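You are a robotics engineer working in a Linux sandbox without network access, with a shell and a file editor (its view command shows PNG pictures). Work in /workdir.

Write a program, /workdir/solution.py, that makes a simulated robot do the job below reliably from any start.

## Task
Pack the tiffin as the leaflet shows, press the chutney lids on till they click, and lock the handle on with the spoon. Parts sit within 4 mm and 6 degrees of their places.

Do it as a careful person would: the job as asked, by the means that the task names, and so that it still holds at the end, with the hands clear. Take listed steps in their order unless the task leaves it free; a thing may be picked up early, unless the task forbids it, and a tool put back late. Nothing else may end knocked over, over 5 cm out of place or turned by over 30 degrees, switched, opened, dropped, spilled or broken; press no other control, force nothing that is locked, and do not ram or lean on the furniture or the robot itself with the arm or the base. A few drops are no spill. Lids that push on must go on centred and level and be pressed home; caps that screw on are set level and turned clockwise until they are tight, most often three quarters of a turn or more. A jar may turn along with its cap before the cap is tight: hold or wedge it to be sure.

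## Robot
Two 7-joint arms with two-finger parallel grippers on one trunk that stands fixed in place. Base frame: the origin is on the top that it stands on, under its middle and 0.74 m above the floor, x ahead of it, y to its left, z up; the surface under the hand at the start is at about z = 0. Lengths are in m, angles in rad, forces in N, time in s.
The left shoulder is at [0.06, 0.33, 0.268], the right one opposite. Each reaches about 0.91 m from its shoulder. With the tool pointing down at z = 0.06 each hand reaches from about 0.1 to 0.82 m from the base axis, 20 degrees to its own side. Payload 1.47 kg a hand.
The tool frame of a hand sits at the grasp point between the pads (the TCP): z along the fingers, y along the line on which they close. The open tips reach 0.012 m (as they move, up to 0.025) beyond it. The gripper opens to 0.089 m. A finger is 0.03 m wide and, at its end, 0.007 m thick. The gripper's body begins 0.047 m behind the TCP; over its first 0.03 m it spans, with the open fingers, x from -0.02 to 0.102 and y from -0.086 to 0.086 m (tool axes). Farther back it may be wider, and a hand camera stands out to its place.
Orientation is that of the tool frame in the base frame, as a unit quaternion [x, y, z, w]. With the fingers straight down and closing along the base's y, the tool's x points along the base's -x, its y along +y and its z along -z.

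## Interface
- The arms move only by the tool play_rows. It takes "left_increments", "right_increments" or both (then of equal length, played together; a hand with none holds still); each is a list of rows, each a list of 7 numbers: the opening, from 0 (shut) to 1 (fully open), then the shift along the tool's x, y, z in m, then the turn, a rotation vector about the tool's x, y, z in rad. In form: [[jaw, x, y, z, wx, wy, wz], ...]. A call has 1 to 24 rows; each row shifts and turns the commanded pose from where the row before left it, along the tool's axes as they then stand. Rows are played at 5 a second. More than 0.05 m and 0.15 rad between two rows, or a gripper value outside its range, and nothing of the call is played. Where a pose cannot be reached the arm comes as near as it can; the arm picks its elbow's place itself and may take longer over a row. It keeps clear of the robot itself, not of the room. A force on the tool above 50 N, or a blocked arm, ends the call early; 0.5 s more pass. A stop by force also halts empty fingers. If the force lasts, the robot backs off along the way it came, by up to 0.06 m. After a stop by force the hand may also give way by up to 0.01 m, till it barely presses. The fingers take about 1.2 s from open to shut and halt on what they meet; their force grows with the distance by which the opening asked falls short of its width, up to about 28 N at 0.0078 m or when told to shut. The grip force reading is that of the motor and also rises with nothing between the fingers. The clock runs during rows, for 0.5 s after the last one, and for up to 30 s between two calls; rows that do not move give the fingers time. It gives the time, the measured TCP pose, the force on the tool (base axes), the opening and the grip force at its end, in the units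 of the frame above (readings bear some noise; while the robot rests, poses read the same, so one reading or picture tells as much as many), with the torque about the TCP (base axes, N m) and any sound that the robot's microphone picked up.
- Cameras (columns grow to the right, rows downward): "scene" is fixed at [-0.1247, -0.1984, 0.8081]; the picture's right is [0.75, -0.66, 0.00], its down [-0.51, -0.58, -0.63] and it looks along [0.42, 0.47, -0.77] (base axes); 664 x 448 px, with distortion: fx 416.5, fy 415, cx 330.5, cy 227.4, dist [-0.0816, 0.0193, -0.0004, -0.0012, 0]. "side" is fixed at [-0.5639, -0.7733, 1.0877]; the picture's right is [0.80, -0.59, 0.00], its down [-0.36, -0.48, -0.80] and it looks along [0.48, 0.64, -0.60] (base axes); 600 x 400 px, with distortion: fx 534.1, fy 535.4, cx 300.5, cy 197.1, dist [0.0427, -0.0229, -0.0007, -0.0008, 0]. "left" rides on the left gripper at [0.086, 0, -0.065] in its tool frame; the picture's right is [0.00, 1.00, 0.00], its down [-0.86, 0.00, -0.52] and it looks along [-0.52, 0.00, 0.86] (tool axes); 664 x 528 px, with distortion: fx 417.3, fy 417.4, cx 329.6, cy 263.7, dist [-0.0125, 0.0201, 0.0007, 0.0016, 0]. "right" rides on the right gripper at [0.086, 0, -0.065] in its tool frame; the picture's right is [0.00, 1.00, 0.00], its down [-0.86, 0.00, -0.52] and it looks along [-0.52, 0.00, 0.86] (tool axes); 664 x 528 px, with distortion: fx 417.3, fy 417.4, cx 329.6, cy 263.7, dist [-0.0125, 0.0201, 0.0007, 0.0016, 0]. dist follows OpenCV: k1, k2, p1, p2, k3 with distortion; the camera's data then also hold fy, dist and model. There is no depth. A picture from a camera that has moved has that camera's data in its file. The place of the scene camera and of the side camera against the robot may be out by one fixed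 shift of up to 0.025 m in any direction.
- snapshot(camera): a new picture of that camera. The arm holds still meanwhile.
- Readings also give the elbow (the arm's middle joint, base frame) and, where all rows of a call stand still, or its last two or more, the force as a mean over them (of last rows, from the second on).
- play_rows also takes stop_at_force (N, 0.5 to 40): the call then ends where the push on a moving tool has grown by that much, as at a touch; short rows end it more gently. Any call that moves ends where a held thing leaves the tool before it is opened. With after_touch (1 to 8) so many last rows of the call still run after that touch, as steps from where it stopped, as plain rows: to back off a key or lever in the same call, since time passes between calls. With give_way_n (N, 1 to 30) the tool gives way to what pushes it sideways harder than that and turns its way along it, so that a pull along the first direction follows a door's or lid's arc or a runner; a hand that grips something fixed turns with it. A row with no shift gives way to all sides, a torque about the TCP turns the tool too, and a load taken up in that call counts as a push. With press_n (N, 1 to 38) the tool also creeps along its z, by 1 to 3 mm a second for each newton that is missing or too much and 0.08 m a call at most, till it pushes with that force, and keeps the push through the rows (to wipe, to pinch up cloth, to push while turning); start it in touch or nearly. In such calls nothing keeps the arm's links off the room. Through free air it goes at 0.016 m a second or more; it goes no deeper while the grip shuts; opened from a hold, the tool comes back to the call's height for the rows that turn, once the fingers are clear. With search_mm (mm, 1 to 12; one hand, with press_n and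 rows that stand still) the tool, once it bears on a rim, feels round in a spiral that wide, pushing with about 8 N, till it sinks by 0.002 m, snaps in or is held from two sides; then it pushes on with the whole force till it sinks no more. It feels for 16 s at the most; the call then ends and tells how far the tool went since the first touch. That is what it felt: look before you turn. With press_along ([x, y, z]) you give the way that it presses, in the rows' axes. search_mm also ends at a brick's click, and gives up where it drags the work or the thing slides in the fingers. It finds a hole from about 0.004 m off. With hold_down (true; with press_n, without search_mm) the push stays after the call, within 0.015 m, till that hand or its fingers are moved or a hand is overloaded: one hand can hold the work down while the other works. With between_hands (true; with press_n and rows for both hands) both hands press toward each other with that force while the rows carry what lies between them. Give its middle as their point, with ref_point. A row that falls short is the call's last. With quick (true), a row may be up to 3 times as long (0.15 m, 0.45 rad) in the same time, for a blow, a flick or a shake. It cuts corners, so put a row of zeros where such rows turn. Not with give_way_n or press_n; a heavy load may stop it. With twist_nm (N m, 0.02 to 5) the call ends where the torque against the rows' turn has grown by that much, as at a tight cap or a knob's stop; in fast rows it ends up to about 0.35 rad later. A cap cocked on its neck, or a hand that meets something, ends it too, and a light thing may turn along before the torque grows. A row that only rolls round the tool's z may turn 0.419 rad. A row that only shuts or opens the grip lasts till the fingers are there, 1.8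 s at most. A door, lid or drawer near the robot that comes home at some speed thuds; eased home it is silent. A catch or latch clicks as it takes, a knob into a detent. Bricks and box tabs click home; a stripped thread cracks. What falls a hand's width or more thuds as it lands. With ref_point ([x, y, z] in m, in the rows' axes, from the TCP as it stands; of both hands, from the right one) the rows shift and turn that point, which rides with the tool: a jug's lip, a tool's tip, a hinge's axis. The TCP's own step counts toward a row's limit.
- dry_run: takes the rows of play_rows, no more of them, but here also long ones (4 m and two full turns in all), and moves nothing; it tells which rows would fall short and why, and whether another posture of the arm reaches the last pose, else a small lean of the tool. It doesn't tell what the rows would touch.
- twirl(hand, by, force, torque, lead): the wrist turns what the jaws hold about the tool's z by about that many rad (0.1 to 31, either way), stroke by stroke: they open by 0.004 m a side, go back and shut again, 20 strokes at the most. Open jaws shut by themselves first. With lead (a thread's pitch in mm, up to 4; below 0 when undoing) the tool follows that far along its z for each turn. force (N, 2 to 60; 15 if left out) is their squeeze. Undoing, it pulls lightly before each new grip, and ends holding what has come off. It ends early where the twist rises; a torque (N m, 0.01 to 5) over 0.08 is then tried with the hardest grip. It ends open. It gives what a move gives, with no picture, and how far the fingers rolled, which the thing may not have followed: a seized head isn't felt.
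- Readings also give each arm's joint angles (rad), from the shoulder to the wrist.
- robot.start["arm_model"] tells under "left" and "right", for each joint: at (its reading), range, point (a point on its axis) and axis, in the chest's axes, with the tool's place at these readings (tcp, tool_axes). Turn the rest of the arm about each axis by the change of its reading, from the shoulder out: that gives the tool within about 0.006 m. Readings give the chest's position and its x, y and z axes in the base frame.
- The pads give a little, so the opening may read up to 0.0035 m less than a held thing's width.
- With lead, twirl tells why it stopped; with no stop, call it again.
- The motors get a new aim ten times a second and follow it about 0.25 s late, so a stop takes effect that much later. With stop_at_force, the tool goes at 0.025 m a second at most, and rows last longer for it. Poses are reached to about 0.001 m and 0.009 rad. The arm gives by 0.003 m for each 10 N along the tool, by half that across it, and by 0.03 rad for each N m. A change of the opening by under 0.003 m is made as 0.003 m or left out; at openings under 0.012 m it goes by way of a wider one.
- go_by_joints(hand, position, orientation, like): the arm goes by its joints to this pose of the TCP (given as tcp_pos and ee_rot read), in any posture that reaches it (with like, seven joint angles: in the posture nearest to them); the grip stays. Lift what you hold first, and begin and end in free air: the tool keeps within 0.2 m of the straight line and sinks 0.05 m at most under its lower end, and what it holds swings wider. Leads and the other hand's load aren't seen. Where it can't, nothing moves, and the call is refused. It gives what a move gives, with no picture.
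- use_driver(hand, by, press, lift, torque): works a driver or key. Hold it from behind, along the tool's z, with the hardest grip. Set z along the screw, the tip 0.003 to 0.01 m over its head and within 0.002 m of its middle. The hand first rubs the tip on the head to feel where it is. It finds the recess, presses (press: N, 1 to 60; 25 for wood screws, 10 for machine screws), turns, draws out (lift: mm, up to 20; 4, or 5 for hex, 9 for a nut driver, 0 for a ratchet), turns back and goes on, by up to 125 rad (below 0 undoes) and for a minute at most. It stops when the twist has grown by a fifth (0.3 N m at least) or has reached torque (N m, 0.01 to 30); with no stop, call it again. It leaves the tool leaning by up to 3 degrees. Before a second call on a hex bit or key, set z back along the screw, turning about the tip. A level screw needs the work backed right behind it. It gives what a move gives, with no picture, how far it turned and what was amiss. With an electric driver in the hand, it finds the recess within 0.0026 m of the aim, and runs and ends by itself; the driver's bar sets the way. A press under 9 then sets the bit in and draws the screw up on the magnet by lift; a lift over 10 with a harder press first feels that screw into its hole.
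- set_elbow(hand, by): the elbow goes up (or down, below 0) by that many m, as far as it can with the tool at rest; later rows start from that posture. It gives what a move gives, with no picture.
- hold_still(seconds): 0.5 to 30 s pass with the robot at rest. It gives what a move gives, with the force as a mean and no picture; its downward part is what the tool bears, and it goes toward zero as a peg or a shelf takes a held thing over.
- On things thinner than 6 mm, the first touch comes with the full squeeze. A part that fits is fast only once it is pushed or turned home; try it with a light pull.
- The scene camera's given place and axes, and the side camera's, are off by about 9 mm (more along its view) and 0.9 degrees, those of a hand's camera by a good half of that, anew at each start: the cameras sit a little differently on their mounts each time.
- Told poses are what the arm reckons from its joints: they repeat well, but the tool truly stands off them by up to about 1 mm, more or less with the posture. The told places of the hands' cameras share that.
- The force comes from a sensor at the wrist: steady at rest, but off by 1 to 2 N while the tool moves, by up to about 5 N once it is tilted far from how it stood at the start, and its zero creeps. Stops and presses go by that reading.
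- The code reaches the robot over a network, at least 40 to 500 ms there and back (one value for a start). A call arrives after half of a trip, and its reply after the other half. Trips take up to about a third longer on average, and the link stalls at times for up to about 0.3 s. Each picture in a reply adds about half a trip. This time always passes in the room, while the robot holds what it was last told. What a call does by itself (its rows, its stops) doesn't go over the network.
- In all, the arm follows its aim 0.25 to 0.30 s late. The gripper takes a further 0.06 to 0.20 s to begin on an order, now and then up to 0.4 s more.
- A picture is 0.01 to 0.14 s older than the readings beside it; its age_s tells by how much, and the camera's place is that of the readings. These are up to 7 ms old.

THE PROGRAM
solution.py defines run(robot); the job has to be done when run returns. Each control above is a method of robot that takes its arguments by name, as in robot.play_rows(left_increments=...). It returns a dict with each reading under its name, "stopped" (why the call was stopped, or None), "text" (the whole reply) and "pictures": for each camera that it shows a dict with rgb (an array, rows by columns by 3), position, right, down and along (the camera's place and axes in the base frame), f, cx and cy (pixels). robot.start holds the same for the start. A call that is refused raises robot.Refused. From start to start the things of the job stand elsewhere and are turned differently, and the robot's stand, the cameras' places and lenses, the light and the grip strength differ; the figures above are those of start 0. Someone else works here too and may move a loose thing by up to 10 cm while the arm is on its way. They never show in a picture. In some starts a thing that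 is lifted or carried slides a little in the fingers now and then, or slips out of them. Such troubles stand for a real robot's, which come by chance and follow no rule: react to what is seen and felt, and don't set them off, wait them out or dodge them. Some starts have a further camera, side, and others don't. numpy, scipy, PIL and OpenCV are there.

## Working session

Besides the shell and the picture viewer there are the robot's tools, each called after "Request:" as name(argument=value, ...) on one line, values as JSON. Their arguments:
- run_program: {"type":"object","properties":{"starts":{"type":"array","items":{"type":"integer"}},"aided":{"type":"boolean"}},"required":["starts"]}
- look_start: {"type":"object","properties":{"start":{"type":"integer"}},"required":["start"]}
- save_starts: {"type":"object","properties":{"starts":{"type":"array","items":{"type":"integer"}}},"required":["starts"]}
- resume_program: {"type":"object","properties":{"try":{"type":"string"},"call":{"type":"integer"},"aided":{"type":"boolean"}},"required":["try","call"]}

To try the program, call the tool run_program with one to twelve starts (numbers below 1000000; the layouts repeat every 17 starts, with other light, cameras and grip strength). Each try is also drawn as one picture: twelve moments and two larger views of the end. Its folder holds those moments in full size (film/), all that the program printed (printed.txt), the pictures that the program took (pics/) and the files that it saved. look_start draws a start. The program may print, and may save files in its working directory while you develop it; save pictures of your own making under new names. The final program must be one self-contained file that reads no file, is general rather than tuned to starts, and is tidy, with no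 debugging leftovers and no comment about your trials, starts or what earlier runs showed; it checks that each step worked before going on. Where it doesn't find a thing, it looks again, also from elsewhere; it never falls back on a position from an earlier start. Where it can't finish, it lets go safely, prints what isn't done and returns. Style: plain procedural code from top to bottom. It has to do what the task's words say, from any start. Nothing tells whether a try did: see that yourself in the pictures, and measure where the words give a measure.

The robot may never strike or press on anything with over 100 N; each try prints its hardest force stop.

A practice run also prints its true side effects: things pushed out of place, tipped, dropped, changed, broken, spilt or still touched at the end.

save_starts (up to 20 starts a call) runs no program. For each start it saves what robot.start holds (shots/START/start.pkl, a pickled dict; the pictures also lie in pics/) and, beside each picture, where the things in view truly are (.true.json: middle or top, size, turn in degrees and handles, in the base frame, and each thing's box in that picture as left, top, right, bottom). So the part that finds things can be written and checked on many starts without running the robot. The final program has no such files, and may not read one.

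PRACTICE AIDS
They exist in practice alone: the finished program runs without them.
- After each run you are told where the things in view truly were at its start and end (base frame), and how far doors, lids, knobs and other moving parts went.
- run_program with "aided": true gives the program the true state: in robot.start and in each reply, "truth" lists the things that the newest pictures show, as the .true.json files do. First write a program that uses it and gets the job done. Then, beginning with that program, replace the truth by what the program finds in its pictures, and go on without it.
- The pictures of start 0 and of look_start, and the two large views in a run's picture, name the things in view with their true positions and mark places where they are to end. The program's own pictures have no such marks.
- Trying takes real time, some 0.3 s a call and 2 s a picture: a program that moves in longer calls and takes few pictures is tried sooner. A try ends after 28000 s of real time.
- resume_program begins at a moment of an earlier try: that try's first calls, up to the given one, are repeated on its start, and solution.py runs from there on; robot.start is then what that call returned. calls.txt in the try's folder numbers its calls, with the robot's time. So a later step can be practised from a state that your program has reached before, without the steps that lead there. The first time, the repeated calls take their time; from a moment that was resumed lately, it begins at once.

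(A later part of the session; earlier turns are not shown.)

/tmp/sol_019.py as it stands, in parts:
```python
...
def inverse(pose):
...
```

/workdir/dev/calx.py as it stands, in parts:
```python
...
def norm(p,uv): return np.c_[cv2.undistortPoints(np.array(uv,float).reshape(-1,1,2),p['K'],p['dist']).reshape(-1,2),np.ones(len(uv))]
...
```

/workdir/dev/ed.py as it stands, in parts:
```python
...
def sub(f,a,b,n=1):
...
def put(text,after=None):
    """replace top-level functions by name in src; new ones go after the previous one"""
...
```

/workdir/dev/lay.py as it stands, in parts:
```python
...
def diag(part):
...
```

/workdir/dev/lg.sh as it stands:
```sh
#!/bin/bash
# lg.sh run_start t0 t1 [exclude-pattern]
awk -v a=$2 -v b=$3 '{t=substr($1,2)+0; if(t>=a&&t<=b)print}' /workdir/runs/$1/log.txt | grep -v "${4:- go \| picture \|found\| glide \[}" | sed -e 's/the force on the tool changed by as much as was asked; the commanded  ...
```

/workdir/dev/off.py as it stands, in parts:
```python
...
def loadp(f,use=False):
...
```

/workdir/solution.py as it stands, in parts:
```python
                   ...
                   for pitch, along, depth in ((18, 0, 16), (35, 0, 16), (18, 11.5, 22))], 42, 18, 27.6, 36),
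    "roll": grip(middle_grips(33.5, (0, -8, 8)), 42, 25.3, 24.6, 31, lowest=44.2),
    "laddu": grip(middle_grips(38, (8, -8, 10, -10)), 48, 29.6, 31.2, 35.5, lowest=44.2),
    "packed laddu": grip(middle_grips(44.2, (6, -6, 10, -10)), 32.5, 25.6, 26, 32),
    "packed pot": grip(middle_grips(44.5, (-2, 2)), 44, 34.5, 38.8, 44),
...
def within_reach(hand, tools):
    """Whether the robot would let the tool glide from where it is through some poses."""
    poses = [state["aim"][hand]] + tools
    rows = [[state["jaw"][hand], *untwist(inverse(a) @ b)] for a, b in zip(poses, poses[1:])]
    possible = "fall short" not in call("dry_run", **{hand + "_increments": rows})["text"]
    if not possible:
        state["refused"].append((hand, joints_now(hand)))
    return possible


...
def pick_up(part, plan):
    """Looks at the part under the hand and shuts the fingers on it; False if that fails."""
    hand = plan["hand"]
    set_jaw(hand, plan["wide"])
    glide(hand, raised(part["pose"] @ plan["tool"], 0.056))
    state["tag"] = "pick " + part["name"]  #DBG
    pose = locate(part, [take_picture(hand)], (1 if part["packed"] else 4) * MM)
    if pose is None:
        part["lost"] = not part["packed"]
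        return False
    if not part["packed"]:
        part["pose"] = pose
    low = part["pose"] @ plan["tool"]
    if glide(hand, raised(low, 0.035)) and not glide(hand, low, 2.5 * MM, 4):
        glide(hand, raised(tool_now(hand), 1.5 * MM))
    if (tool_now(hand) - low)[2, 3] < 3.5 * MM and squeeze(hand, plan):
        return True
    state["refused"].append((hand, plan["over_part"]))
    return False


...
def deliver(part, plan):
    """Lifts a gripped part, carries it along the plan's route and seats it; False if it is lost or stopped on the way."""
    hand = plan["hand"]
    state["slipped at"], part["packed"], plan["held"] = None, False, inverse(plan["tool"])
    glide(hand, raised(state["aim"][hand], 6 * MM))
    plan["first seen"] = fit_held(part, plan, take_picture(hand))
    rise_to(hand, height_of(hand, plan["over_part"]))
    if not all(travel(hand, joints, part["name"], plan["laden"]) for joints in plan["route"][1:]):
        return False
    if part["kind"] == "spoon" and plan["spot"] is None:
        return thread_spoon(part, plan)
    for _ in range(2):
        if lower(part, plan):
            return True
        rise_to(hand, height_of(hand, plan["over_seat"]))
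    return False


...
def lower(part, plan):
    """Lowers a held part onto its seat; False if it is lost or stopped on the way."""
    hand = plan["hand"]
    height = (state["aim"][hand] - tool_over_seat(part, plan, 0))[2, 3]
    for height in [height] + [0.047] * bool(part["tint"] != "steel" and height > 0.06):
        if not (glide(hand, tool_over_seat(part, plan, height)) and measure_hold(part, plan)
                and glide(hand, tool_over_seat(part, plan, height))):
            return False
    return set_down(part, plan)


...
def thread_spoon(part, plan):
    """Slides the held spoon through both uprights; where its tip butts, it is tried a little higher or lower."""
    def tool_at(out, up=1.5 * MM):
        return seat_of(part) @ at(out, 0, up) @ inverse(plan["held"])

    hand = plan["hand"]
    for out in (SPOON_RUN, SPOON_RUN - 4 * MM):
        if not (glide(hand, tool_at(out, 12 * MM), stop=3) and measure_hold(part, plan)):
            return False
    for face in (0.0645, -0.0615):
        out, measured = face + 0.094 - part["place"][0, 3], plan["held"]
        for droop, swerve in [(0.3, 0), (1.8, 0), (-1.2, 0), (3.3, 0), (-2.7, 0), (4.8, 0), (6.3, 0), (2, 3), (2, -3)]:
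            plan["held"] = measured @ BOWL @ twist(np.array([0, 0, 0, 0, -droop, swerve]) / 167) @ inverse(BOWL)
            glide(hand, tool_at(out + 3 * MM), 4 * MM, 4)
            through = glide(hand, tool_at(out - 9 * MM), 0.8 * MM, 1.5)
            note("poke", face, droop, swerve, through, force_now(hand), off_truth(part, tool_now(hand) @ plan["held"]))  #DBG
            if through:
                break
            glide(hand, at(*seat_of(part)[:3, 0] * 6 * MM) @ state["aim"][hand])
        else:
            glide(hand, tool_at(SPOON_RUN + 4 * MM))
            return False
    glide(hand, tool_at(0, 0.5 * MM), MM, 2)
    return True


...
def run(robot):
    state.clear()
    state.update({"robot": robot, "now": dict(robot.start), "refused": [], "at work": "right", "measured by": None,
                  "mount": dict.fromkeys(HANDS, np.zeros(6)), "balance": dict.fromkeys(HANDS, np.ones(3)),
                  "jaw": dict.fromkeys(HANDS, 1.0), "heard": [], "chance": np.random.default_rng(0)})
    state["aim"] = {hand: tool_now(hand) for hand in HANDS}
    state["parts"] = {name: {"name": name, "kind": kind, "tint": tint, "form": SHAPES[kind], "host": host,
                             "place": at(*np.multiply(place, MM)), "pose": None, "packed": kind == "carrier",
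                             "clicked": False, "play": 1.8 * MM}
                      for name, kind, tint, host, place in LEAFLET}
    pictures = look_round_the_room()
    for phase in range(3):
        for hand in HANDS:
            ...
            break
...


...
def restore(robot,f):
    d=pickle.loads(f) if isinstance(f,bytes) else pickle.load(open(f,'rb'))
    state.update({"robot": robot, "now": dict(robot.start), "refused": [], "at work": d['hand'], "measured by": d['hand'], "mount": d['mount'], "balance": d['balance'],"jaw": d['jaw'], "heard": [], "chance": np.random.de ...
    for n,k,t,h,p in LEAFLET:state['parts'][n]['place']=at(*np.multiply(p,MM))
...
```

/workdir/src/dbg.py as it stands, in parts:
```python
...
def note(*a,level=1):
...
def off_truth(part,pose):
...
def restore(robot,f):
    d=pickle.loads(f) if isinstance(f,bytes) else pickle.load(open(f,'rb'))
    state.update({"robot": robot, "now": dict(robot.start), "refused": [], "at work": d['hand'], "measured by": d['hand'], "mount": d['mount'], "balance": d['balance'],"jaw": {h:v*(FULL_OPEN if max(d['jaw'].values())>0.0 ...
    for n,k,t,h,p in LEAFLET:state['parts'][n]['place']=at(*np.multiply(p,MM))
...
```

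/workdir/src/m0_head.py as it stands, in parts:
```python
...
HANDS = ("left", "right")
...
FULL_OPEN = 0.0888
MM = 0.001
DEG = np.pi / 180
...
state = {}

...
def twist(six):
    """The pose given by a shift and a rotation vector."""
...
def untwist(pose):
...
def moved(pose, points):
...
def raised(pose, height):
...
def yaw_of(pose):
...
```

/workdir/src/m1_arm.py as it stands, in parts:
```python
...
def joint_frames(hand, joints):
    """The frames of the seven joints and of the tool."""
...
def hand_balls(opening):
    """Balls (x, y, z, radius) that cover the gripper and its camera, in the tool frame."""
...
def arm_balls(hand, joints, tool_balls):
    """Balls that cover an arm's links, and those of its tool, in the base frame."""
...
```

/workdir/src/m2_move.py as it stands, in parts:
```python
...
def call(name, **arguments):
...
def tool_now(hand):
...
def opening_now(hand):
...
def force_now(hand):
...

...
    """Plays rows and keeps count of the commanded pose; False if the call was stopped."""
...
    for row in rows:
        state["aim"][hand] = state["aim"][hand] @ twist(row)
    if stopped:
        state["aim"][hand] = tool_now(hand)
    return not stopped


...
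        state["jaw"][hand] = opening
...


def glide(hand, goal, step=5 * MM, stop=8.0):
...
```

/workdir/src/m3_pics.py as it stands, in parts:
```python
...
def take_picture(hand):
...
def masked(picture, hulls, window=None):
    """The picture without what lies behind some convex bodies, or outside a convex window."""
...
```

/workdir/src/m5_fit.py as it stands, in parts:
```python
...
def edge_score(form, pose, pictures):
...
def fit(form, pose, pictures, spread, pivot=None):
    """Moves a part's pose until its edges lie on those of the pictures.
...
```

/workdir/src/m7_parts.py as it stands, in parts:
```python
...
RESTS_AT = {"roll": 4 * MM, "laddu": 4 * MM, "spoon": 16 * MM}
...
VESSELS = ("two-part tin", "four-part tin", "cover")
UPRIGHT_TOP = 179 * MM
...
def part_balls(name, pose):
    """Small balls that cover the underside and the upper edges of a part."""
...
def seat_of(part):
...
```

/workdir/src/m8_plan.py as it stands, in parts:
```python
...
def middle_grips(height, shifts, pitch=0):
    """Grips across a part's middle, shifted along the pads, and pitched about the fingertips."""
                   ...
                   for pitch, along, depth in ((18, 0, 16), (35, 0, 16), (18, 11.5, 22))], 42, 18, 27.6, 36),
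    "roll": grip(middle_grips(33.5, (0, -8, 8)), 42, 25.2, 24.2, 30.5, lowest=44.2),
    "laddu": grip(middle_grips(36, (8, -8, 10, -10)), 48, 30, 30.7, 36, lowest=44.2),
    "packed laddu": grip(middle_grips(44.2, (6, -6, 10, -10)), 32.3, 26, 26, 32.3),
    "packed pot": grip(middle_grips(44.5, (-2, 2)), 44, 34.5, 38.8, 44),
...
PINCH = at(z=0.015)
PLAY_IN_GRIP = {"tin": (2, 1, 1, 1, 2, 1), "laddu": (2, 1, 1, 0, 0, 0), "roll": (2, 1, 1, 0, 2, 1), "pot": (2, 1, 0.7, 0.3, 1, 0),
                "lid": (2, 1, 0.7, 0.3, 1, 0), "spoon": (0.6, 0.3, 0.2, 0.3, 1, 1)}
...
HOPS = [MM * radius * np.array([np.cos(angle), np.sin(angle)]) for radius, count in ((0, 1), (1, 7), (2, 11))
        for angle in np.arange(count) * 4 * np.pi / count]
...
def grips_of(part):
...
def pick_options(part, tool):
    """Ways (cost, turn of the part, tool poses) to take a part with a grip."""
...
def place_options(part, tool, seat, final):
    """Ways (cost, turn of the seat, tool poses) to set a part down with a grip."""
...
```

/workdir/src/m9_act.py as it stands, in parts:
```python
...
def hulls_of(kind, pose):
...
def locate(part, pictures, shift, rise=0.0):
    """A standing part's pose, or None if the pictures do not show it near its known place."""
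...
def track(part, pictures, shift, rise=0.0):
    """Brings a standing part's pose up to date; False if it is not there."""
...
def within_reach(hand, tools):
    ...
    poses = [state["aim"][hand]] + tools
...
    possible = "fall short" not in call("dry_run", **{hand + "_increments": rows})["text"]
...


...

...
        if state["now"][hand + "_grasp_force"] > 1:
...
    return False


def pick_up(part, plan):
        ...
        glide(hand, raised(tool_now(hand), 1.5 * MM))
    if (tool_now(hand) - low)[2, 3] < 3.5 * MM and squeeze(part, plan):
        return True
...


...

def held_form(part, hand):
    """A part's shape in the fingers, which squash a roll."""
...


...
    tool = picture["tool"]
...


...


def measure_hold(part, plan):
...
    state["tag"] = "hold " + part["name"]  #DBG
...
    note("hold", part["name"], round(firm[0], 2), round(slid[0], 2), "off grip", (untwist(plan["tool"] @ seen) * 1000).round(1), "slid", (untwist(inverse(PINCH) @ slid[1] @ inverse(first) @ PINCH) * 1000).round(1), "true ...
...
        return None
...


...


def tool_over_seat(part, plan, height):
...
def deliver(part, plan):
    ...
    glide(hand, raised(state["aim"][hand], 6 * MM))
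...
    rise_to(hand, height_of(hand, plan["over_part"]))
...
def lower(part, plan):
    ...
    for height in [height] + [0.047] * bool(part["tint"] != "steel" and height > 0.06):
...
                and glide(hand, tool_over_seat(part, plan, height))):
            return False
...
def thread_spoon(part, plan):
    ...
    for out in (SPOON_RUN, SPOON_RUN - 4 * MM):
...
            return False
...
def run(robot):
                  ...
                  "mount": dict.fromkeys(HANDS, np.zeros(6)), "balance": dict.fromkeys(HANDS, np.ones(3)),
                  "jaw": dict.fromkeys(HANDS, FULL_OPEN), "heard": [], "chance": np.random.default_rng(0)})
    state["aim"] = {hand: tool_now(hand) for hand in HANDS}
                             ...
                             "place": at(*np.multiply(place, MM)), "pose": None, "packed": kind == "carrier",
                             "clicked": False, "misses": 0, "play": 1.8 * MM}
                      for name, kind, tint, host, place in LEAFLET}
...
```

```bash
cd /workdir && rm -rf src_bak3 && cp -r src src_bak3 && cat > /tmp/e1.py <<'E'
exec(open('dev/ed.py').read())
put('''
def play(hand, rows, openings=None, **more):
    """Plays rows and keeps count of the commanded pose; False if the call was stopped."""
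    openings = openings or [state["jaw"][hand]] * len(rows)
    increments = [[opening / FULL_OPEN, *row] for opening, row in zip(openings, rows)]
    stopped = call("play_rows", **{hand + "_increments": increments}, **more)["stopped"]
    for row in rows:
        state["aim"][hand] = state["aim"][hand] @ twist(row)
    if stopped:
        state["aim"][hand] = tool_now(hand)
    return not stopped


def set_jaw(hand, opening, beyond=0.0):
    """Sets the opening. Fingers that shut a little beyond it and ease back come to rest more quietly on soft food."""
    if state["jaw"][hand] != opening:
        state["jaw"][hand] = opening
        if not play(hand, STILL, [opening - beyond, opening, opening]):
            call("hold_still", seconds=2)
            play(hand, STILL)
''')
sub('m0','state = {}','STILL = [[0.0] * 6] * 3\nstate = {}')
sub('m9','rows = [[state["jaw"][hand], *untwist','rows = [[state["jaw"][hand] / FULL_OPEN, *untwist')
sub('m9','"jaw": dict.fromkeys(HANDS, 1.0)','"jaw": dict.fromkeys(HANDS, FULL_OPEN)')
sub('dbg','''"jaw": d['jaw'],''','''"jaw": {h:v*(FULL_OPEN if max(d['jaw'].values())>0.09 else 1) for h,v in d['jaw'].items()},''')
sub('dbg',"{'clicked':False,","{'clicked':False,'misses':0,")
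put('''
def squeeze(part, plan):
    """Shuts the fingers, on food no further than it takes to bear; False if they are not on the part then."""
    hand, soft = plan["hand"], part["kind"] in FOOD
    for notch in np.arange(4) + min(part["misses"], 2) if soft else [0]:
        set_jaw(hand, plan["loose"])
        set_jaw(hand, plan["tight"] - 0.8 * MM * notch, MM * soft)
        note("grip", state["jaw"][hand], opening_now(hand), state["now"][hand + "_grasp_force"], force_now(hand))  #DBG
        if state["now"][hand + "_grasp_force"] > 1:
            return abs(opening_now(hand) - plan["width"]) < 3 * MM
    return False
''')
sub('m9','and squeeze(hand, plan)','and squeeze(part, plan)')
sub('m9','"clicked": False, ','"clicked": False, "misses": 0, ')
sub('m7','VESSELS = (','FOOD = ("roll", "laddu")\nVESSELS = (')
sub('m8','42, 25.3, 24.6, 31, lowest','42, 25.2, 24.2, 30.5, lowest')
sub('m8','middle_grips(38, (8, -8, 10, -10)), 48, 29.6, 31.2, 35.5','middle_grips(36, (8, -8, 10, -10)), 48, 30, 30.7, 36')
sub('m8','32.5, 25.6, 26, 32)','32.3, 26, 26, 32.3)')
sub('m8','HOPS = [','SLIDE_IN_GRIP = (0.8, 0.2, 4, 0.1, 1.5, 0.1)\nHOPS = [')
put('''
def fit_held(form, picture, held, play):
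    """The score and the pose in the tool frame with which a picture shows a held part, within some play of a pose."""
    tool = picture["tool"]
    pose = fit(form, tool @ held, [picture], np.multiply(play, [MM] * 3 + [DEG] * 3), tool @ PINCH)
    return edge_score(form, pose, [picture]), inverse(tool) @ pose


def fit_gripped(part, plan, picture):
    play = PLAY_IN_GRIP.get(part["kind"], PLAY_IN_GRIP["tin"])
    return fit_held(held_form(part, plan["hand"]), picture, inverse(plan["tool"]), play)


def measure_hold(part, plan):
    """Finds out how a part sits in the fingers. Gives the picture past the part, or None if they have lost it."""
    hand, form, first = plan["hand"], held_form(part, plan["hand"]), plan["first seen"]
    state["tag"] = "hold " + part["name"]  #DBG
    picture, by_sight = take_picture(hand), part["kind"] in ("spoon", "pot", "lid")
    firm = fit_gripped(part, plan, picture) if by_sight else (edge_score(form, picture["tool"] @ first, [picture]), first)
    slid = fit_held(form, picture, first, SLIDE_IN_GRIP)
    score, seen = slid if slid[0] > firm[0] + 0.12 else firm
    note("hold", part["name"], round(firm[0], 2), round(slid[0], 2), "off grip", (untwist(plan["tool"] @ seen) * 1000).round(1), "slid", (untwist(inverse(PINCH) @ slid[1] @ inverse(first) @ PINCH) * 1000).round(1), "true", off_truth(part, picture["tool"] @ inverse(plan["tool"])), opening_now(hand))  #DBG
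    if score < 0.35 or abs(opening_now(hand) - plan["width"]) > 3.3 * MM:
        return None
    plan["held"] = seen if by_sight else seen @ inverse(plan["tool"] @ first)
    return masked(picture, hulls_of(part["kind"], picture["tool"] @ seen))


def take_aim(part, plan):
    """Measures the held part and its seat in one picture; False if either is not there."""
    picture, host = measure_hold(part, plan), state["parts"][part["host"]]
    if picture is None or plan["spot"] is not None:
        return picture is not None
    return locate(host, [picture], MM) is not None if host["kind"] == "carrier" else track(host, [picture], 0.7 * MM)
''',after='held_form')
sub('m9','plan["first seen"] = fit_held(part, plan, take_picture(hand))','plan["first seen"] = fit_gripped(part, plan, take_picture(hand))[1]')
sub('m9','and measure_hold(part, plan)\n','and take_aim(part, plan)\n')
sub('m9','stop=3) and measure_hold(part, plan))','stop=3) and take_aim(part, plan))')
E
python3 /tmp/e1.py; grep -n '"jaw"\]' src/*.py dev/off.py dev/lay.py | cut -c1-160; cat dev/off.py dev/lay.py dev/t_lay.py; cat src/m3_pics.py | sed -n 1,100p
```

```text
src/m2_move.py:34:    openings = openings or [state["jaw"][hand]] * len(rows)
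src/m2_move.py:46:    if state["jaw"][hand] != opening:
src/m2_move.py:47:        state["jaw"][hand] = opening
src/m9_act.py:121:    rows = [[state["jaw"][hand] / FULL_OPEN, *untwist(inverse(a) @ b)] for a, b in zip(poses, poses[1:])]
src/m9_act.py:170:        note("grip", state["jaw"][hand], opening_now(hand), state["now"][hand + "_grasp_force"], force_now(hand))  #DBG
import sys,glob,pickle,os
for m in sorted(glob.glob('/workdir/src/m*.py'))+['/workdir/src/dbg.py']: exec(compile(open(m).read(),m,'exec'))
state.update(offline=True,mount={h:np.zeros(6) for h in HANDS},balance={h:np.ones(3) for h in HANDS})
def reset(): state.update(mount={h:np.zeros(6) for h in HANDS},balance={h:np.ones(3) for h in HANDS})
def loadp(f,use=False):
    d=pickle.load(open(f,'rb'))
    if use: state.update(mount=d['mount'],balance=d['balance'],room=d['room'],parts={n:dict(q,form=SHAPES[q['kind']]) for n,q in (d['parts'] or {}).items()},truth=d['truth'],now={h+'_joint angles':d['joints'][h] for h in HANDS})
    p=develop(d['raw'],d['hand'],d['tool'],d['opening']);p['d']=d;p['file']=f;return p
def tile(I,n,name='a'):
    I=list(I);H=max(i.shape[0] for i in I);W=max(i.shape[1] for i in I)
    I=[np.pad(np.uint8(np.clip(i,0,255)),((0,H-i.shape[0]),(0,W-i.shape[1]),(0,0))) for i in I]
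    while len(I)%n:I.append(I[0]*0)
    cv2.imwrite(f'/workdir/pics/{name}.png',np.vstack([np.hstack(I[i:i+n]) for i in range(0,len(I),n)])[:,:,::-1])
def loadrun(d,cal=True):
    reset();F=sorted(glob.glob(d+'/p*.pkl'));P=[loadp(f) for f in F[:30]]
    for h in HANDS: state['balance'][h]=balance_colours([p for p in P[:12] if p['hand']==h])
    for l in open(d+'/log.txt'):
        if 'mount' in l:
            w=l.split('mount')[1];state['mount'][w.split()[0]]=np.array(w.split('[')[1].split(']')[0].split(),float)/1000
    for p in P:correct(p)
    T={}
    for p in P:
        for o in p['d']['truth'] or []:T[o['name'],round(o['centre'][0],2),round(o['centre'][1],2)]=o
    return P,list(T.values())
def draw(p,items,zoom=3,pad=15,size=None):
    px=[project(p,moved(pose,edges_in_view(SHAPES[k],pose,p)[0])) for k,pose in items];A=np.vstack(px)
    lo=np.maximum(A.min(0)-pad,0).astype(int);hi=np.minimum(A.max(0)+pad,[664,528]).astype(int)
    if size:zoom=size/max(hi-lo)
    im=cv2.resize(p['raw'][lo[1]:hi[1],lo[0]:hi[0]],None,fx=zoom,fy=zoom,interpolation=cv2.INTER_CUBIC)
    for a,c in zip(px,itertools.cycle([(255,0,255),(0,80,255),(0,255,255)])):
        for u in a: cv2.circle(im,tuple(np.int32(((u-lo+0.5)*zoom-0.5)*16).tolist()),18,c,-1,cv2.LINE_AA,4)
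    return im[::-1,::-1]
exec(open('dev/off.py').read())
import json
def layout(s):
    T={}
    for k in (s,s+17,s+34):
        for f in glob.glob(f'shots/{k}/pics/*.true.json'):
            d=json.load(open(f));d=d if isinstance(d,list) else d.get('things',d.get('truth'))
            for o in d:
                if not any(o['name']==q['name'] and np.hypot(o['centre'][0]-q['centre'][0],o['centre'][1]-q['centre'][1])<0.02 for q in T.values()):T[len(T)]=o
    K={'tiffin carrier':('carrier','steel'),'two-part':('two-part tin','steel'),'four-part':('four-part tin','steel'),'shallow':('cover','steel'),'carrying':('handle','steel'),'locking':('spoon','steel'),'cheela roll':('roll','yellow'),'laddu':('laddu','orange'),'mint':('pot','green'),'tomato':('pot','red'),'chutney pot lid':('lid',None)}
    parts={n:dict(name=n,kind=k,tint=t,form=SHAPES[k],host=h,place=at(*np.array(pl)*MM),pose=None,packed=k=='carrier') for n,k,t,h,pl in LEAFLET}
    for o in T.values():
        k=[v for n,v in K.items() if o['name'].startswith(n)][0]
        w=[p for p in parts.values() if p['pose'] is None and p['kind']==k[0] and k[1] in(None,p['tint'])]
        if w:w[0]['pose']=at(*o['centre'][:2],o['foot_top_z'][0],o['yaw']*DEG)
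    return parts
ROOMS=pickle.load(open('dev/rooms.pkl','rb'))
def setup(s):
    state['parts']=layout(s);state['room']=dict(ROOMS[s]);state['room']['clutter']=state['room']['left']
    state['parked']={h:parking_posture(h) for h in HANDS};state['refused']=[];state['at work']='left'
    state['room']['clutter']=(lambda q:(q[:,1]-q[:,2]).min())(posts_of_things(()))-0.13
def why(hand,joints,tool_balls,around):
    links, tool = arm_balls(hand, joints, tool_balls)
    balls = np.vstack([links[2:], tool]);x, y, z, radius = balls.T
    room, posts = state["room"], around[1]
    G={'front':room["front"] - x,'left':room["left"] - y,'clutter':np.maximum(y - room["clutter"], z - 0.19)}
    for i,(foot, low, high) in enumerate(room["leaflets"]):G[f'leaf{i}']=np.maximum.reduce([low - y, y - high, z - 0.28, 0.875 * (foot - x) + 0.484 * z])
    if len(posts):G['posts']=np.maximum(np.hypot(x - posts[:, :1], y - posts[:, 1:2]) - posts[:, 2:3], z - posts[:, 3:]).min(0)
    o=[((g-radius).min(),k,int((g-radius).argmin())) for k,g in G.items()]+[(.6*gap_between(balls, around[0]),'other',0),(gap_between(balls[1:],TRUNK_BALLS),'trunk',0),(.6*(gap_between(balls[5:], links[:3])+.008),'own',0)]
    return min(o)
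def diag(part):
    def ba(hand,wrist,options,tool_balls,ignore):
        r=best_approach(hand,wrist,options,tool_balls,ignore,99)
        if r[0]<np.inf:return f'ok{r[0]:.1f}'
        if min(o[0] for o in options)==np.inf:return 'crowded'
        around = surroundings(hand, ignore, state["parked"][OTHER[hand]]);B=[(-9,'ik',0)]
        for c,t,tools in options:
            if c==np.inf:continue
            for sw in wrist[0]:
                J=[joints_for(hand,T,sw,wrist[1]) for T in tools]
                if any(j is None for j in J):continue
                B.append(min(why(hand,j,tool_balls,around if i==0 else (around[0],around[1][:0]))+(i,) for i,j in enumerate(J)))
        b=max(B);return 'ik' if b[0]==-9 else f'{b[1]}#{b[2]}@{b[3]}:{b[0]*1000:.0f}'
    st=grips_of(part)
    for tool in st['tools'][:1]:
        picks, places = pick_options(part, tool), place_options(part, tool, seat_of(part), True)
        laden = np.vstack([hand_balls(st["width"]), part_balls(part['name'], inverse(tool))])
        print('     ',part['name'],part['pose'][:2,3].round(2),' | '.join(f"{h[0]}{i} {ba(h,w,picks,hand_balls(st['wide']),())}>{ba(h,w,places,laden,(part['name'],))}" for h in HANDS for i,w in enumerate(STANCES)))
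exec(open('dev/lay.py').read())
import time
state['chance']=np.random.default_rng(0)
for s in map(int,sys.argv[1:]):
    setup(s);t0=time.time()
    for p in state['parts'].values():
        if p['pose'] is None:p['skip']=True
    choose_spoon_side();out=[]
    for part in list(state['parts'].values())[1:]:
        for k in range(2):
            if part.get('skip'):out.append('?');break
            plan=make_plan(part,seat_of(part));tag=''
            if plan['cost']==np.inf:diag(part);plan=plan_relay(part);tag='R'
            if plan['cost']==np.inf:out.append(part['name']+':INF');break
            h=state['at work']=plan['hand'];tb=np.vstack([hand_balls(GRIPS[part['kind']]['width']),part_balls(part['name'],inverse(plan['tool']))])
            r=find_route(h,plan['over_part'],plan['over_seat'],tb,surroundings(h,(part['name'],),state['parked'][OTHER[h]]),part['kind']!='spoon')
            out.append(f"{tag}{h[0]}{STANCES.index(stance_of(h,plan['over_part'])) or ''}:{plan['cost']:.1f}/{len(r) if r else 'NOROUTE'}")
            if not tag:break
            part['pose']=plan['spot']
        part['pose']=seat_of(part);part['packed']=True
    print(s,round(time.time()-t0),'s',' '.join(out),flush=True)


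# ---------------------------------------------------------------- pictures

WOOD = np.array([0.45, 0.33, 0.22])
ROOM_BOX = (0, 1.0, -0.9, 1.2)
ROOM_STEP = 0.004


def finger_hulls(opening):
    """Convex pieces of the two fingers, as corner points in the tool frame."""
    half, tip = opening / 2, tip_reach(opening)
    boxes = [((-0.0155, 0.0155), (half - 0.0005, half + 0.0075), (tip - 0.045, tip + 0.0005)),
             ((-0.01, 0.01), (half, half + 0.014), (tip - 0.045, tip - 0.008)),
             ((-0.01, 0.01), (half, half + 0.021), (tip - 0.08, tip - 0.033)),
             ((-0.008, 0.008), (half, half + 0.05), (tip - 0.08, tip - 0.05))]
    return [np.array(list(itertools.product(*box))) * (1, side, 1) for box in boxes for side in (1, -1)]


def develop(raw, hand, tool, opening):
    """Turns a camera's reply into a picture that knows where it was taken from."""
    turn = Rotation.from_matrix(np.c_[raw["right"], raw["down"], raw["along"]])
    picture = {"hand": hand, "tool": tool, "opening": opening, "raw": np.asarray(raw["rgb"], np.uint8),
               "told": frame(raw["position"], turn.as_matrix()), "dist": np.array(raw.get("dist", np.zeros(5)), float),
               "lens": np.array([[raw["f"], 0, raw["cx"]], [0, raw.get("fy", raw["f"]), raw["cy"]], [0, 0, 1]])}
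    correct(picture)
    return picture


def correct(picture):
    """Applies what is known of the camera's mount and colour cast, and masks the fingers."""
    hand = picture["hand"]
    picture["pose"] = picture["told"] @ twist(state["mount"][hand])
    picture["rgb"] = cv2.GaussianBlur(picture["raw"] * np.float32(state["balance"][hand]), (0, 0), 0.7)
    picture["field"] = edge_field(picture["rgb"], 6)
    picture["seen"] = np.zeros(picture["raw"].shape[:2], np.uint8)
    picture["seen"][3:-3, 3:-3] = 1
    picture["seen"] = masked(picture, [moved(picture["tool"], hull) for hull in finger_hulls(picture["opening"])])["seen"]


def take_picture(hand):
    call("hold_still", seconds=0.5)
    reply = call("snapshot", camera=hand)
    keep(reply["pictures"][hand], reply, hand, state.get("tag", ""))  #DBG
    return develop(reply["pictures"][hand], hand, tool_now(hand), opening_now(hand))


def project(picture, points):
    """Pixel coordinates of points in the base frame."""
    local = (points - picture["pose"][:3, 3]) @ picture["pose"][:3, :3]
    depth = np.maximum(local[..., 2], 0.004)
    x, y = local[..., 0] / depth, local[..., 1] / depth
    k1, k2, p1, p2, k3 = picture["dist"]
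    a, b = np.clip(x, -1.1, 1.1), np.clip(y, -1.1, 1.1)
    r2 = a * a + b * b
    gain = 1 + r2 * (k1 + r2 * (k2 + r2 * k3))
    lens = picture["lens"]
    return np.stack([lens[0, 0] * (x * gain + 2 * p1 * a * b + p2 * (r2 + 2 * a * a)) + lens[0, 2],
                     lens[1, 1] * (y * gain + p1 * (r2 + 2 * b * b) + 2 * p2 * a * b) + lens[1, 2]], axis=-1)


def rays(picture, pixels):
    """Directions through pixels, in the camera's own axes."""
    flat = cv2.undistortPoints(np.array(pixels, float).reshape(-1, 1, 2), picture["lens"], picture["dist"])
    return np.c_[flat.reshape(-1, 2), np.ones(len(flat))]


def sample(image, pixels):
    """Image values at a list or a table of pixel positions; zero outside the image."""
    table = np.float32(pixels).reshape(-1, pixels.shape[-2], 2)
    return cv2.remap(image, table, None, cv2.INTER_LINEAR).reshape(pixels.shape[:-1] + image.shape[2:])


def outline(picture, points):
    return cv2.convexHull(np.int32(np.round(np.clip(project(picture, points), -20000, 20000))))


def masked(picture, hulls, window=None):
    """The picture without what lies behind some convex bodies, or outside a convex window."""
    seen = picture["seen"].copy()
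    if window is not None:
        seen &= cv2.erode(cv2.fillConvexPoly(np.zeros_like(seen), outline(picture, window), 1), np.ones((5, 5)))
    for hull in hulls:
        cv2.fillConvexPoly(seen, outline(picture, hull), 0)
        cv2.polylines(seen, [outline(picture, hull)], True, 0, 6)
    return dict(picture, seen=seen)


def shares(rgb):
    return rgb / (rgb.sum(axis=-1, keepdims=True) + 1e-3)


def level_grid(box, height, step):
    """Points of a level rectangle (x from, x to, y from, y to); rows run along y and columns along x."""
    x, y = np.meshgrid(np.arange(box[0], box[1], step), np.arange(box[2], box[3], step))
    return np.dstack([x, y, np.full_like(x, height)])


def box_round(pose, reach):
    return np.repeat(pose[:2, 3], 2) + (-reach, reach, -reach, reach)
```

```bash
cd /workdir && grep -n "take_aim\|fit_gripped\|def squeeze" src/m9_act.py | cut -c1-140; dev/lg.sh 025_start17 380 900 | tail -12; ls runs/025_start17/*.pkl | tail -1; cat > /tmp/t.py <<'E'
exec(open('dev/lay.py').read())
f=sorted(glob.glob('runs/025_start17/p*.pkl'))[-1];p=loadp(f,True);d=p['d']
state.update(parked=d['parked'],refused=[]);state['at work']=d['hand']
for n in ('carrier','first roll','second roll'):q=state['parts'][n];print(n,q['pose'][:3,3],yaw_of(q['pose'])/DEG,q['packed'])
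part=state['parts']['second roll'];diag(part)
for tool in grips_of(part)['tools']+middle_grips(33.5,(-16,16)):
    print([round(o[0],2) for o in pick_options(part,tool)[1::2]],[round(o[0],2) for o in place_options(part,tool,seat_of(part),True)])
E
python3 /tmp/t.py
```

```text
164:def squeeze(part, plan):
215:def fit_gripped(part, plan, picture):
225:    firm = fit_gripped(part, plan, picture) if by_sight else (edge_score(form, picture["tool"] @ first, [picture]), first)
235:def take_aim(part, plan):
253:    plan["first seen"] = fit_gripped(part, plan, take_picture(hand))[1]
308:        if not (glide(hand, tool_over_seat(part, plan, height)) and take_aim(part, plan)
409:        if not (glide(hand, tool_at(out, 12 * MM), stop=3) and take_aim(part, plan)):
[405.0] lowered first roll [0. 0.] -0.1 at [-0.3 -1.9] lead [-0.2 -1. ] [ 0. 0. -0.6] [0.0, 0.02, 0.0]
[412.3] REBASE [-0.1 -1. 1.8]
[414.8] route left 0 3
[421.4] route left 0 2
[428.8] track carrier 0.68 moved [-0. 0.1 0.4 0. -0. 0.8] true [-0.4 -0.3 0.4] y0.0 t0/0 inspect
[428.8] track lower tin 0.95 moved [-0.3 -0.4 -0.1 0. -0. -2.4] true [ 0.3 -0.4 -0.3] y-0.3 t0/0 inspect
[428.8] track first roll 0.72 moved [ 1.6 -1.7 -0. -0. 0. -0.2] true [ 0.1 -1.8 0.7] y-0.3 t31/0 inspect
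[428.8] ! first roll l seen [ 1.6 -1.7 -0. ] true [ 2.3 -3. 1. ] y0.0 t31/0
[428.8] plan second roll inf None None None False
[428.8] ! no way second roll
[428.8] ! second roll l seen [125.8 -2. -6.9] true [ 2.3 35. 1. ] y0.0 t31/0
[428.8] plan second roll inf None None None False
runs/025_start17/p042.pkl
carrier [ 0.2542  0.3646 -0.0003] -89.07041122156525 True
first roll [0.2737 0.3645 0.01  ] -88.60465826098746 True
second roll [0.2363 0.2381 0.0034] 175.662954178117 False
      second roll [0.24 0.24] l0 crowded>ik | l1 crowded>ok2.8 | l2 crowded>ok2.8 | l3 crowded>ok2.8 | l4 crowded>ok2.8 | r0 crowded>ik | r1 crowded>ik | r2 crowded>ik | r3 crowded>ik | r4 crowded>ik
[inf, inf] [np.float64(2.28), np.float64(2.28)]
[np.float64(1.88), inf] [inf, inf]
[inf, np.float64(1.88)] [np.float64(2.28), np.float64(2.28)]
[np.float64(1.19), inf] [inf, inf]
[inf, np.float64(1.18)] [np.float64(2.29), np.float64(3.45)]
```

```bash
cd /workdir && dev/lg.sh 025_start22 222 240 "found" | cut -c1-200; dev/lg.sh 025_start20 545 562 "found" | cut -c1-200
```

```text
[222.4] grip 0.0 0.0045 26.0 [ 0.3 -0.1 -0.1]
[223.4] glide [269.3 298.8 59.1] [-0.5 0. 0.9 2.8 0.3 1.5] [ 0. -0.7 -1.2] 0.0045
[224.6] picture 33 right pick lower tin
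[233.5] said play_rows the left upper arm leant on something, up to 4 N
[233.5] glide [269.3 298.8 244. ] [-0.7 1.4 3.6 -7.7 -6.6 1.5] [ 2.7 -1. -4.7] 0.0048
[233.5] route right 0 2
[236.1] said go_by_joints the left upper arm leant on something, up to 5 N
[236.1] go right [ 1.03 0.14 -0. 1.72 -0. 1.28 -0.67] 0.052 None
[238.0] go right [ 1.03 0.16 -0. 1.8 0. 1.18 -0.67] 0.058 None
[238.9] glide [326.9 116.8 244. ] [ 0.5 -0.4 -0.4 -2.8 -0.2 0.9] [ 0. -0.7 -0.8] 0.0045
[545.9] picture 52 left pick middle tin
[555.1] REBASE [ 0. 0.2 -2. ]
[556.1] glide [275.3 371.9 244. ] [ 0.4 -0.2 -0.1 1.3 -4.3 3.6] [ 0.8 0.8 -2.5] 0.0049
[556.1] route left 0 1
[557.5] said go_by_joints the left upper arm leant on something, up to 4 N
[557.5] go left [-1.14 -0.49 0.58 2.07 -2.88 -1.5 0.89] 0.005 None
[557.5] route left 0 1
[559.8] go left [-1.27 -0.43 1.65 1.66 -2.71 -1.46 1.62] 0.069 None
[559.8] route left 0 1
[561.5] go left [-1.63 -0.65 2.08 1.42 -2.57 -1.4 1.54] 0.116 None
```

```bash
cd /workdir && cat > /tmp/t.py <<'E'
exec(open('dev/lay.py').read())
def show(A,B,F):
    D=np.linalg.norm(A[:,None,:3]-B[None,:,:3],axis=2)-A[:,None,3]-B[None,:,3]
    for k in np.argsort(D.ravel())[:4]:
        i,j=np.unravel_index(k,D.shape);print('  mine',i,'theirs',j,round(D[i,j]*1000),'at f1',(moved(inverse(F[1]),A[i,:3])*1000).round(),'f2',(moved(inverse(F[2]),A[i,:3])*1000).round(),'r',A[i,3])
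p=loadp('runs/025_start22/p033.pkl',True);d=p['d'];print(d['joints'])
held=inverse(d['tool'])@raised(state['parts']['lower tin']['pose'],0.006)
laden=np.vstack([hand_balls(0.0044),part_balls('lower tin',held)])
for J in ([1.03,0.14,0,1.72,0,1.28,-0.67],):
    l,t=arm_balls('right',np.array(J),laden);show(np.vstack([l,t]),np.vstack(arm_balls('left',d['joints']['left'],hand_balls(0.08))),joint_frames('left',d['joints']['left']))
p=loadp('runs/025_start20/p052.pkl',True);d=p['d'];print(d['joints'])
held=inverse(d['tool'])@raised(state['parts']['middle tin']['pose'],0.006)
laden=np.vstack([hand_balls(0.0044),part_balls('middle tin',held)])
import re
l=[x for x in open('runs/025_start20/log.txt') if 'plan middle tin' in x][0];print(l);J0=np.array(re.findall(r'\[(.*?)\]',l)[1].split(),float);J1=np.array([-1.14,-0.49,0.58,2.07,-2.88,-1.5,0.89])
for s in (0,.5,1):
    J=J0+(J1-J0)*s;l,t=arm_balls('left',J,laden);print(s);show(np.vstack([l[7:],t]),l[:3],joint_frames('left',J))
E
python3 /tmp/t.py; grep -h "leant" runs/02[35]*/log.txt | wc -l
```

```text
{'left': array([-1.859,  0.119,  1.653,  1.489, -0.044,  1.501,  0.031]), 'right': array([ 0.862,  0.956,  0.614,  1.25 , -0.555,  1.101, -0.29 ])}
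  mine 99 theirs 1 159 at f1 [-209. -139.  -15.] f2 [ 156. -197.  -15.] r 0.005
  mine 98 theirs 1 159 at f1 [-205. -149.  -14.] f2 [ 166. -192.  -14.] r 0.005
  mine 65 theirs 1 162 at f1 [-217. -128.  -16.] f2 [ 146. -206.  -16.] r 0.005
  mine 66 theirs 1 163 at f1 [-224. -110.  -17.] f2 [ 128. -214.  -17.] r 0.005
{'left': array([-1.852, -0.096,  1.588,  2.608, -2.955, -0.541,  1.103]), 'right': array([-1.927,  0.414,  0.745,  1.243, -0.026,  1.508,  0.014])}
[486.3]  plan middle tin 3.9 left [ 2.0406  0.4744 -2.509   2.3559 -2.8468 -1.1937  0.8939] [ 1.512   0.6554 -1.0599  1.4131 -2.5718 -1.4002  1.5505] False

0
  mine 62 theirs 0 29 at f1 [-42.  96. -50.] f2 [ 91. -53. -50.] r 0.005
  mine 61 theirs 0 31 at f1 [-52.  80. -55.] f2 [ 90. -34. -55.] r 0.005
  mine 63 theirs 0 36 at f1 [-38. 115. -48.] f2 [ 98. -70. -48.] r 0.005
  mine 60 theirs 0 42 at f1 [-66.  69. -63.] f2 [ 95. -17. -63.] r 0.005
0.5
  mine 61 theirs 0 23 at f1 [ 84.  77. -10.] f2 [111. -25. -10.] r 0.005
  mine 60 theirs 0 24 at f1 [ 73.  92. -17.] f2 [117.  -8. -17.] r 0.005
  mine 62 theirs 0 32 at f1 [99. 67. -4.] f2 [112. -44.  -4.] r 0.005
  mine 59 theirs 0 34 at f1 [ 69. 108. -26.] f2 [128.   5. -26.] r 0.005
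1
  mine 36 theirs 1 13 at f1 [ 66. -97.   4.] f2 [108. -45.   4.] r 0.005
  mine 35 theirs 1 15 at f1 [ 76. -82.  -2.] f2 [109. -26.  -2.] r 0.005
  mine 37 theirs 1 21 at f1 [  61. -116.    7.] f2 [114. -63.   7.] r 0.005
  mine 34 theirs 1 27 at f1 [ 91. -71. -10.] f2 [115. -10. -10.] r 0.005
3
```

```bash
cd /workdir && cat >> /tmp/t.py <<'E'
print('---')
p=loadp('runs/025_start22/p033.pkl',True);d=p['d']
held=inverse(d['tool'])@raised(state['parts']['lower tin']['pose'],0.006)
laden=np.vstack([hand_balls(0.0044),part_balls('lower tin',held)])
for z in (0.22,0.244):
    T=raised(d['tool'],z-d['tool'][2,3]);t=np.c_[moved(T,laden[:,:3]),laden[:,3]]
    show(t,np.vstack(arm_balls('left',d['joints']['left'],hand_balls(0.08))),joint_frames('left',d['joints']['left']))
E
python3 /tmp/t.py | sed -n '/---/,$p'; ls runs/025_start22/film | head -3
```

```text
---
  mine 56 theirs 1 33 at f1 [ -36. -101.  -55.] f2 [103. -28. -55.] r 0.005
  mine 57 theirs 1 34 at f1 [-50. -87. -57.] f2 [ 91. -43. -57.] r 0.005
  mine 55 theirs 1 39 at f1 [ -27. -118.  -54.] f2 [120. -17. -54.] r 0.005
  mine 58 theirs 1 42 at f1 [-68. -80. -59.] f2 [ 85. -61. -59.] r 0.005
  mine 56 theirs 1 16 at f1 [ -39. -101.  -31.] f2 [103. -30. -31.] r 0.005
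  mine 57 theirs 1 17 at f1 [-53. -87. -33.] f2 [ 91. -46. -33.] r 0.005
  mine 55 theirs 1 24 at f1 [ -30. -118.  -30.] f2 [120. -20. -30.] r 0.005
  mine 58 theirs 1 27 at f1 [-71. -80. -35.] f2 [ 85. -64. -35.] r 0.005
00_0s.png
01_49s.png
02_143s.png
```

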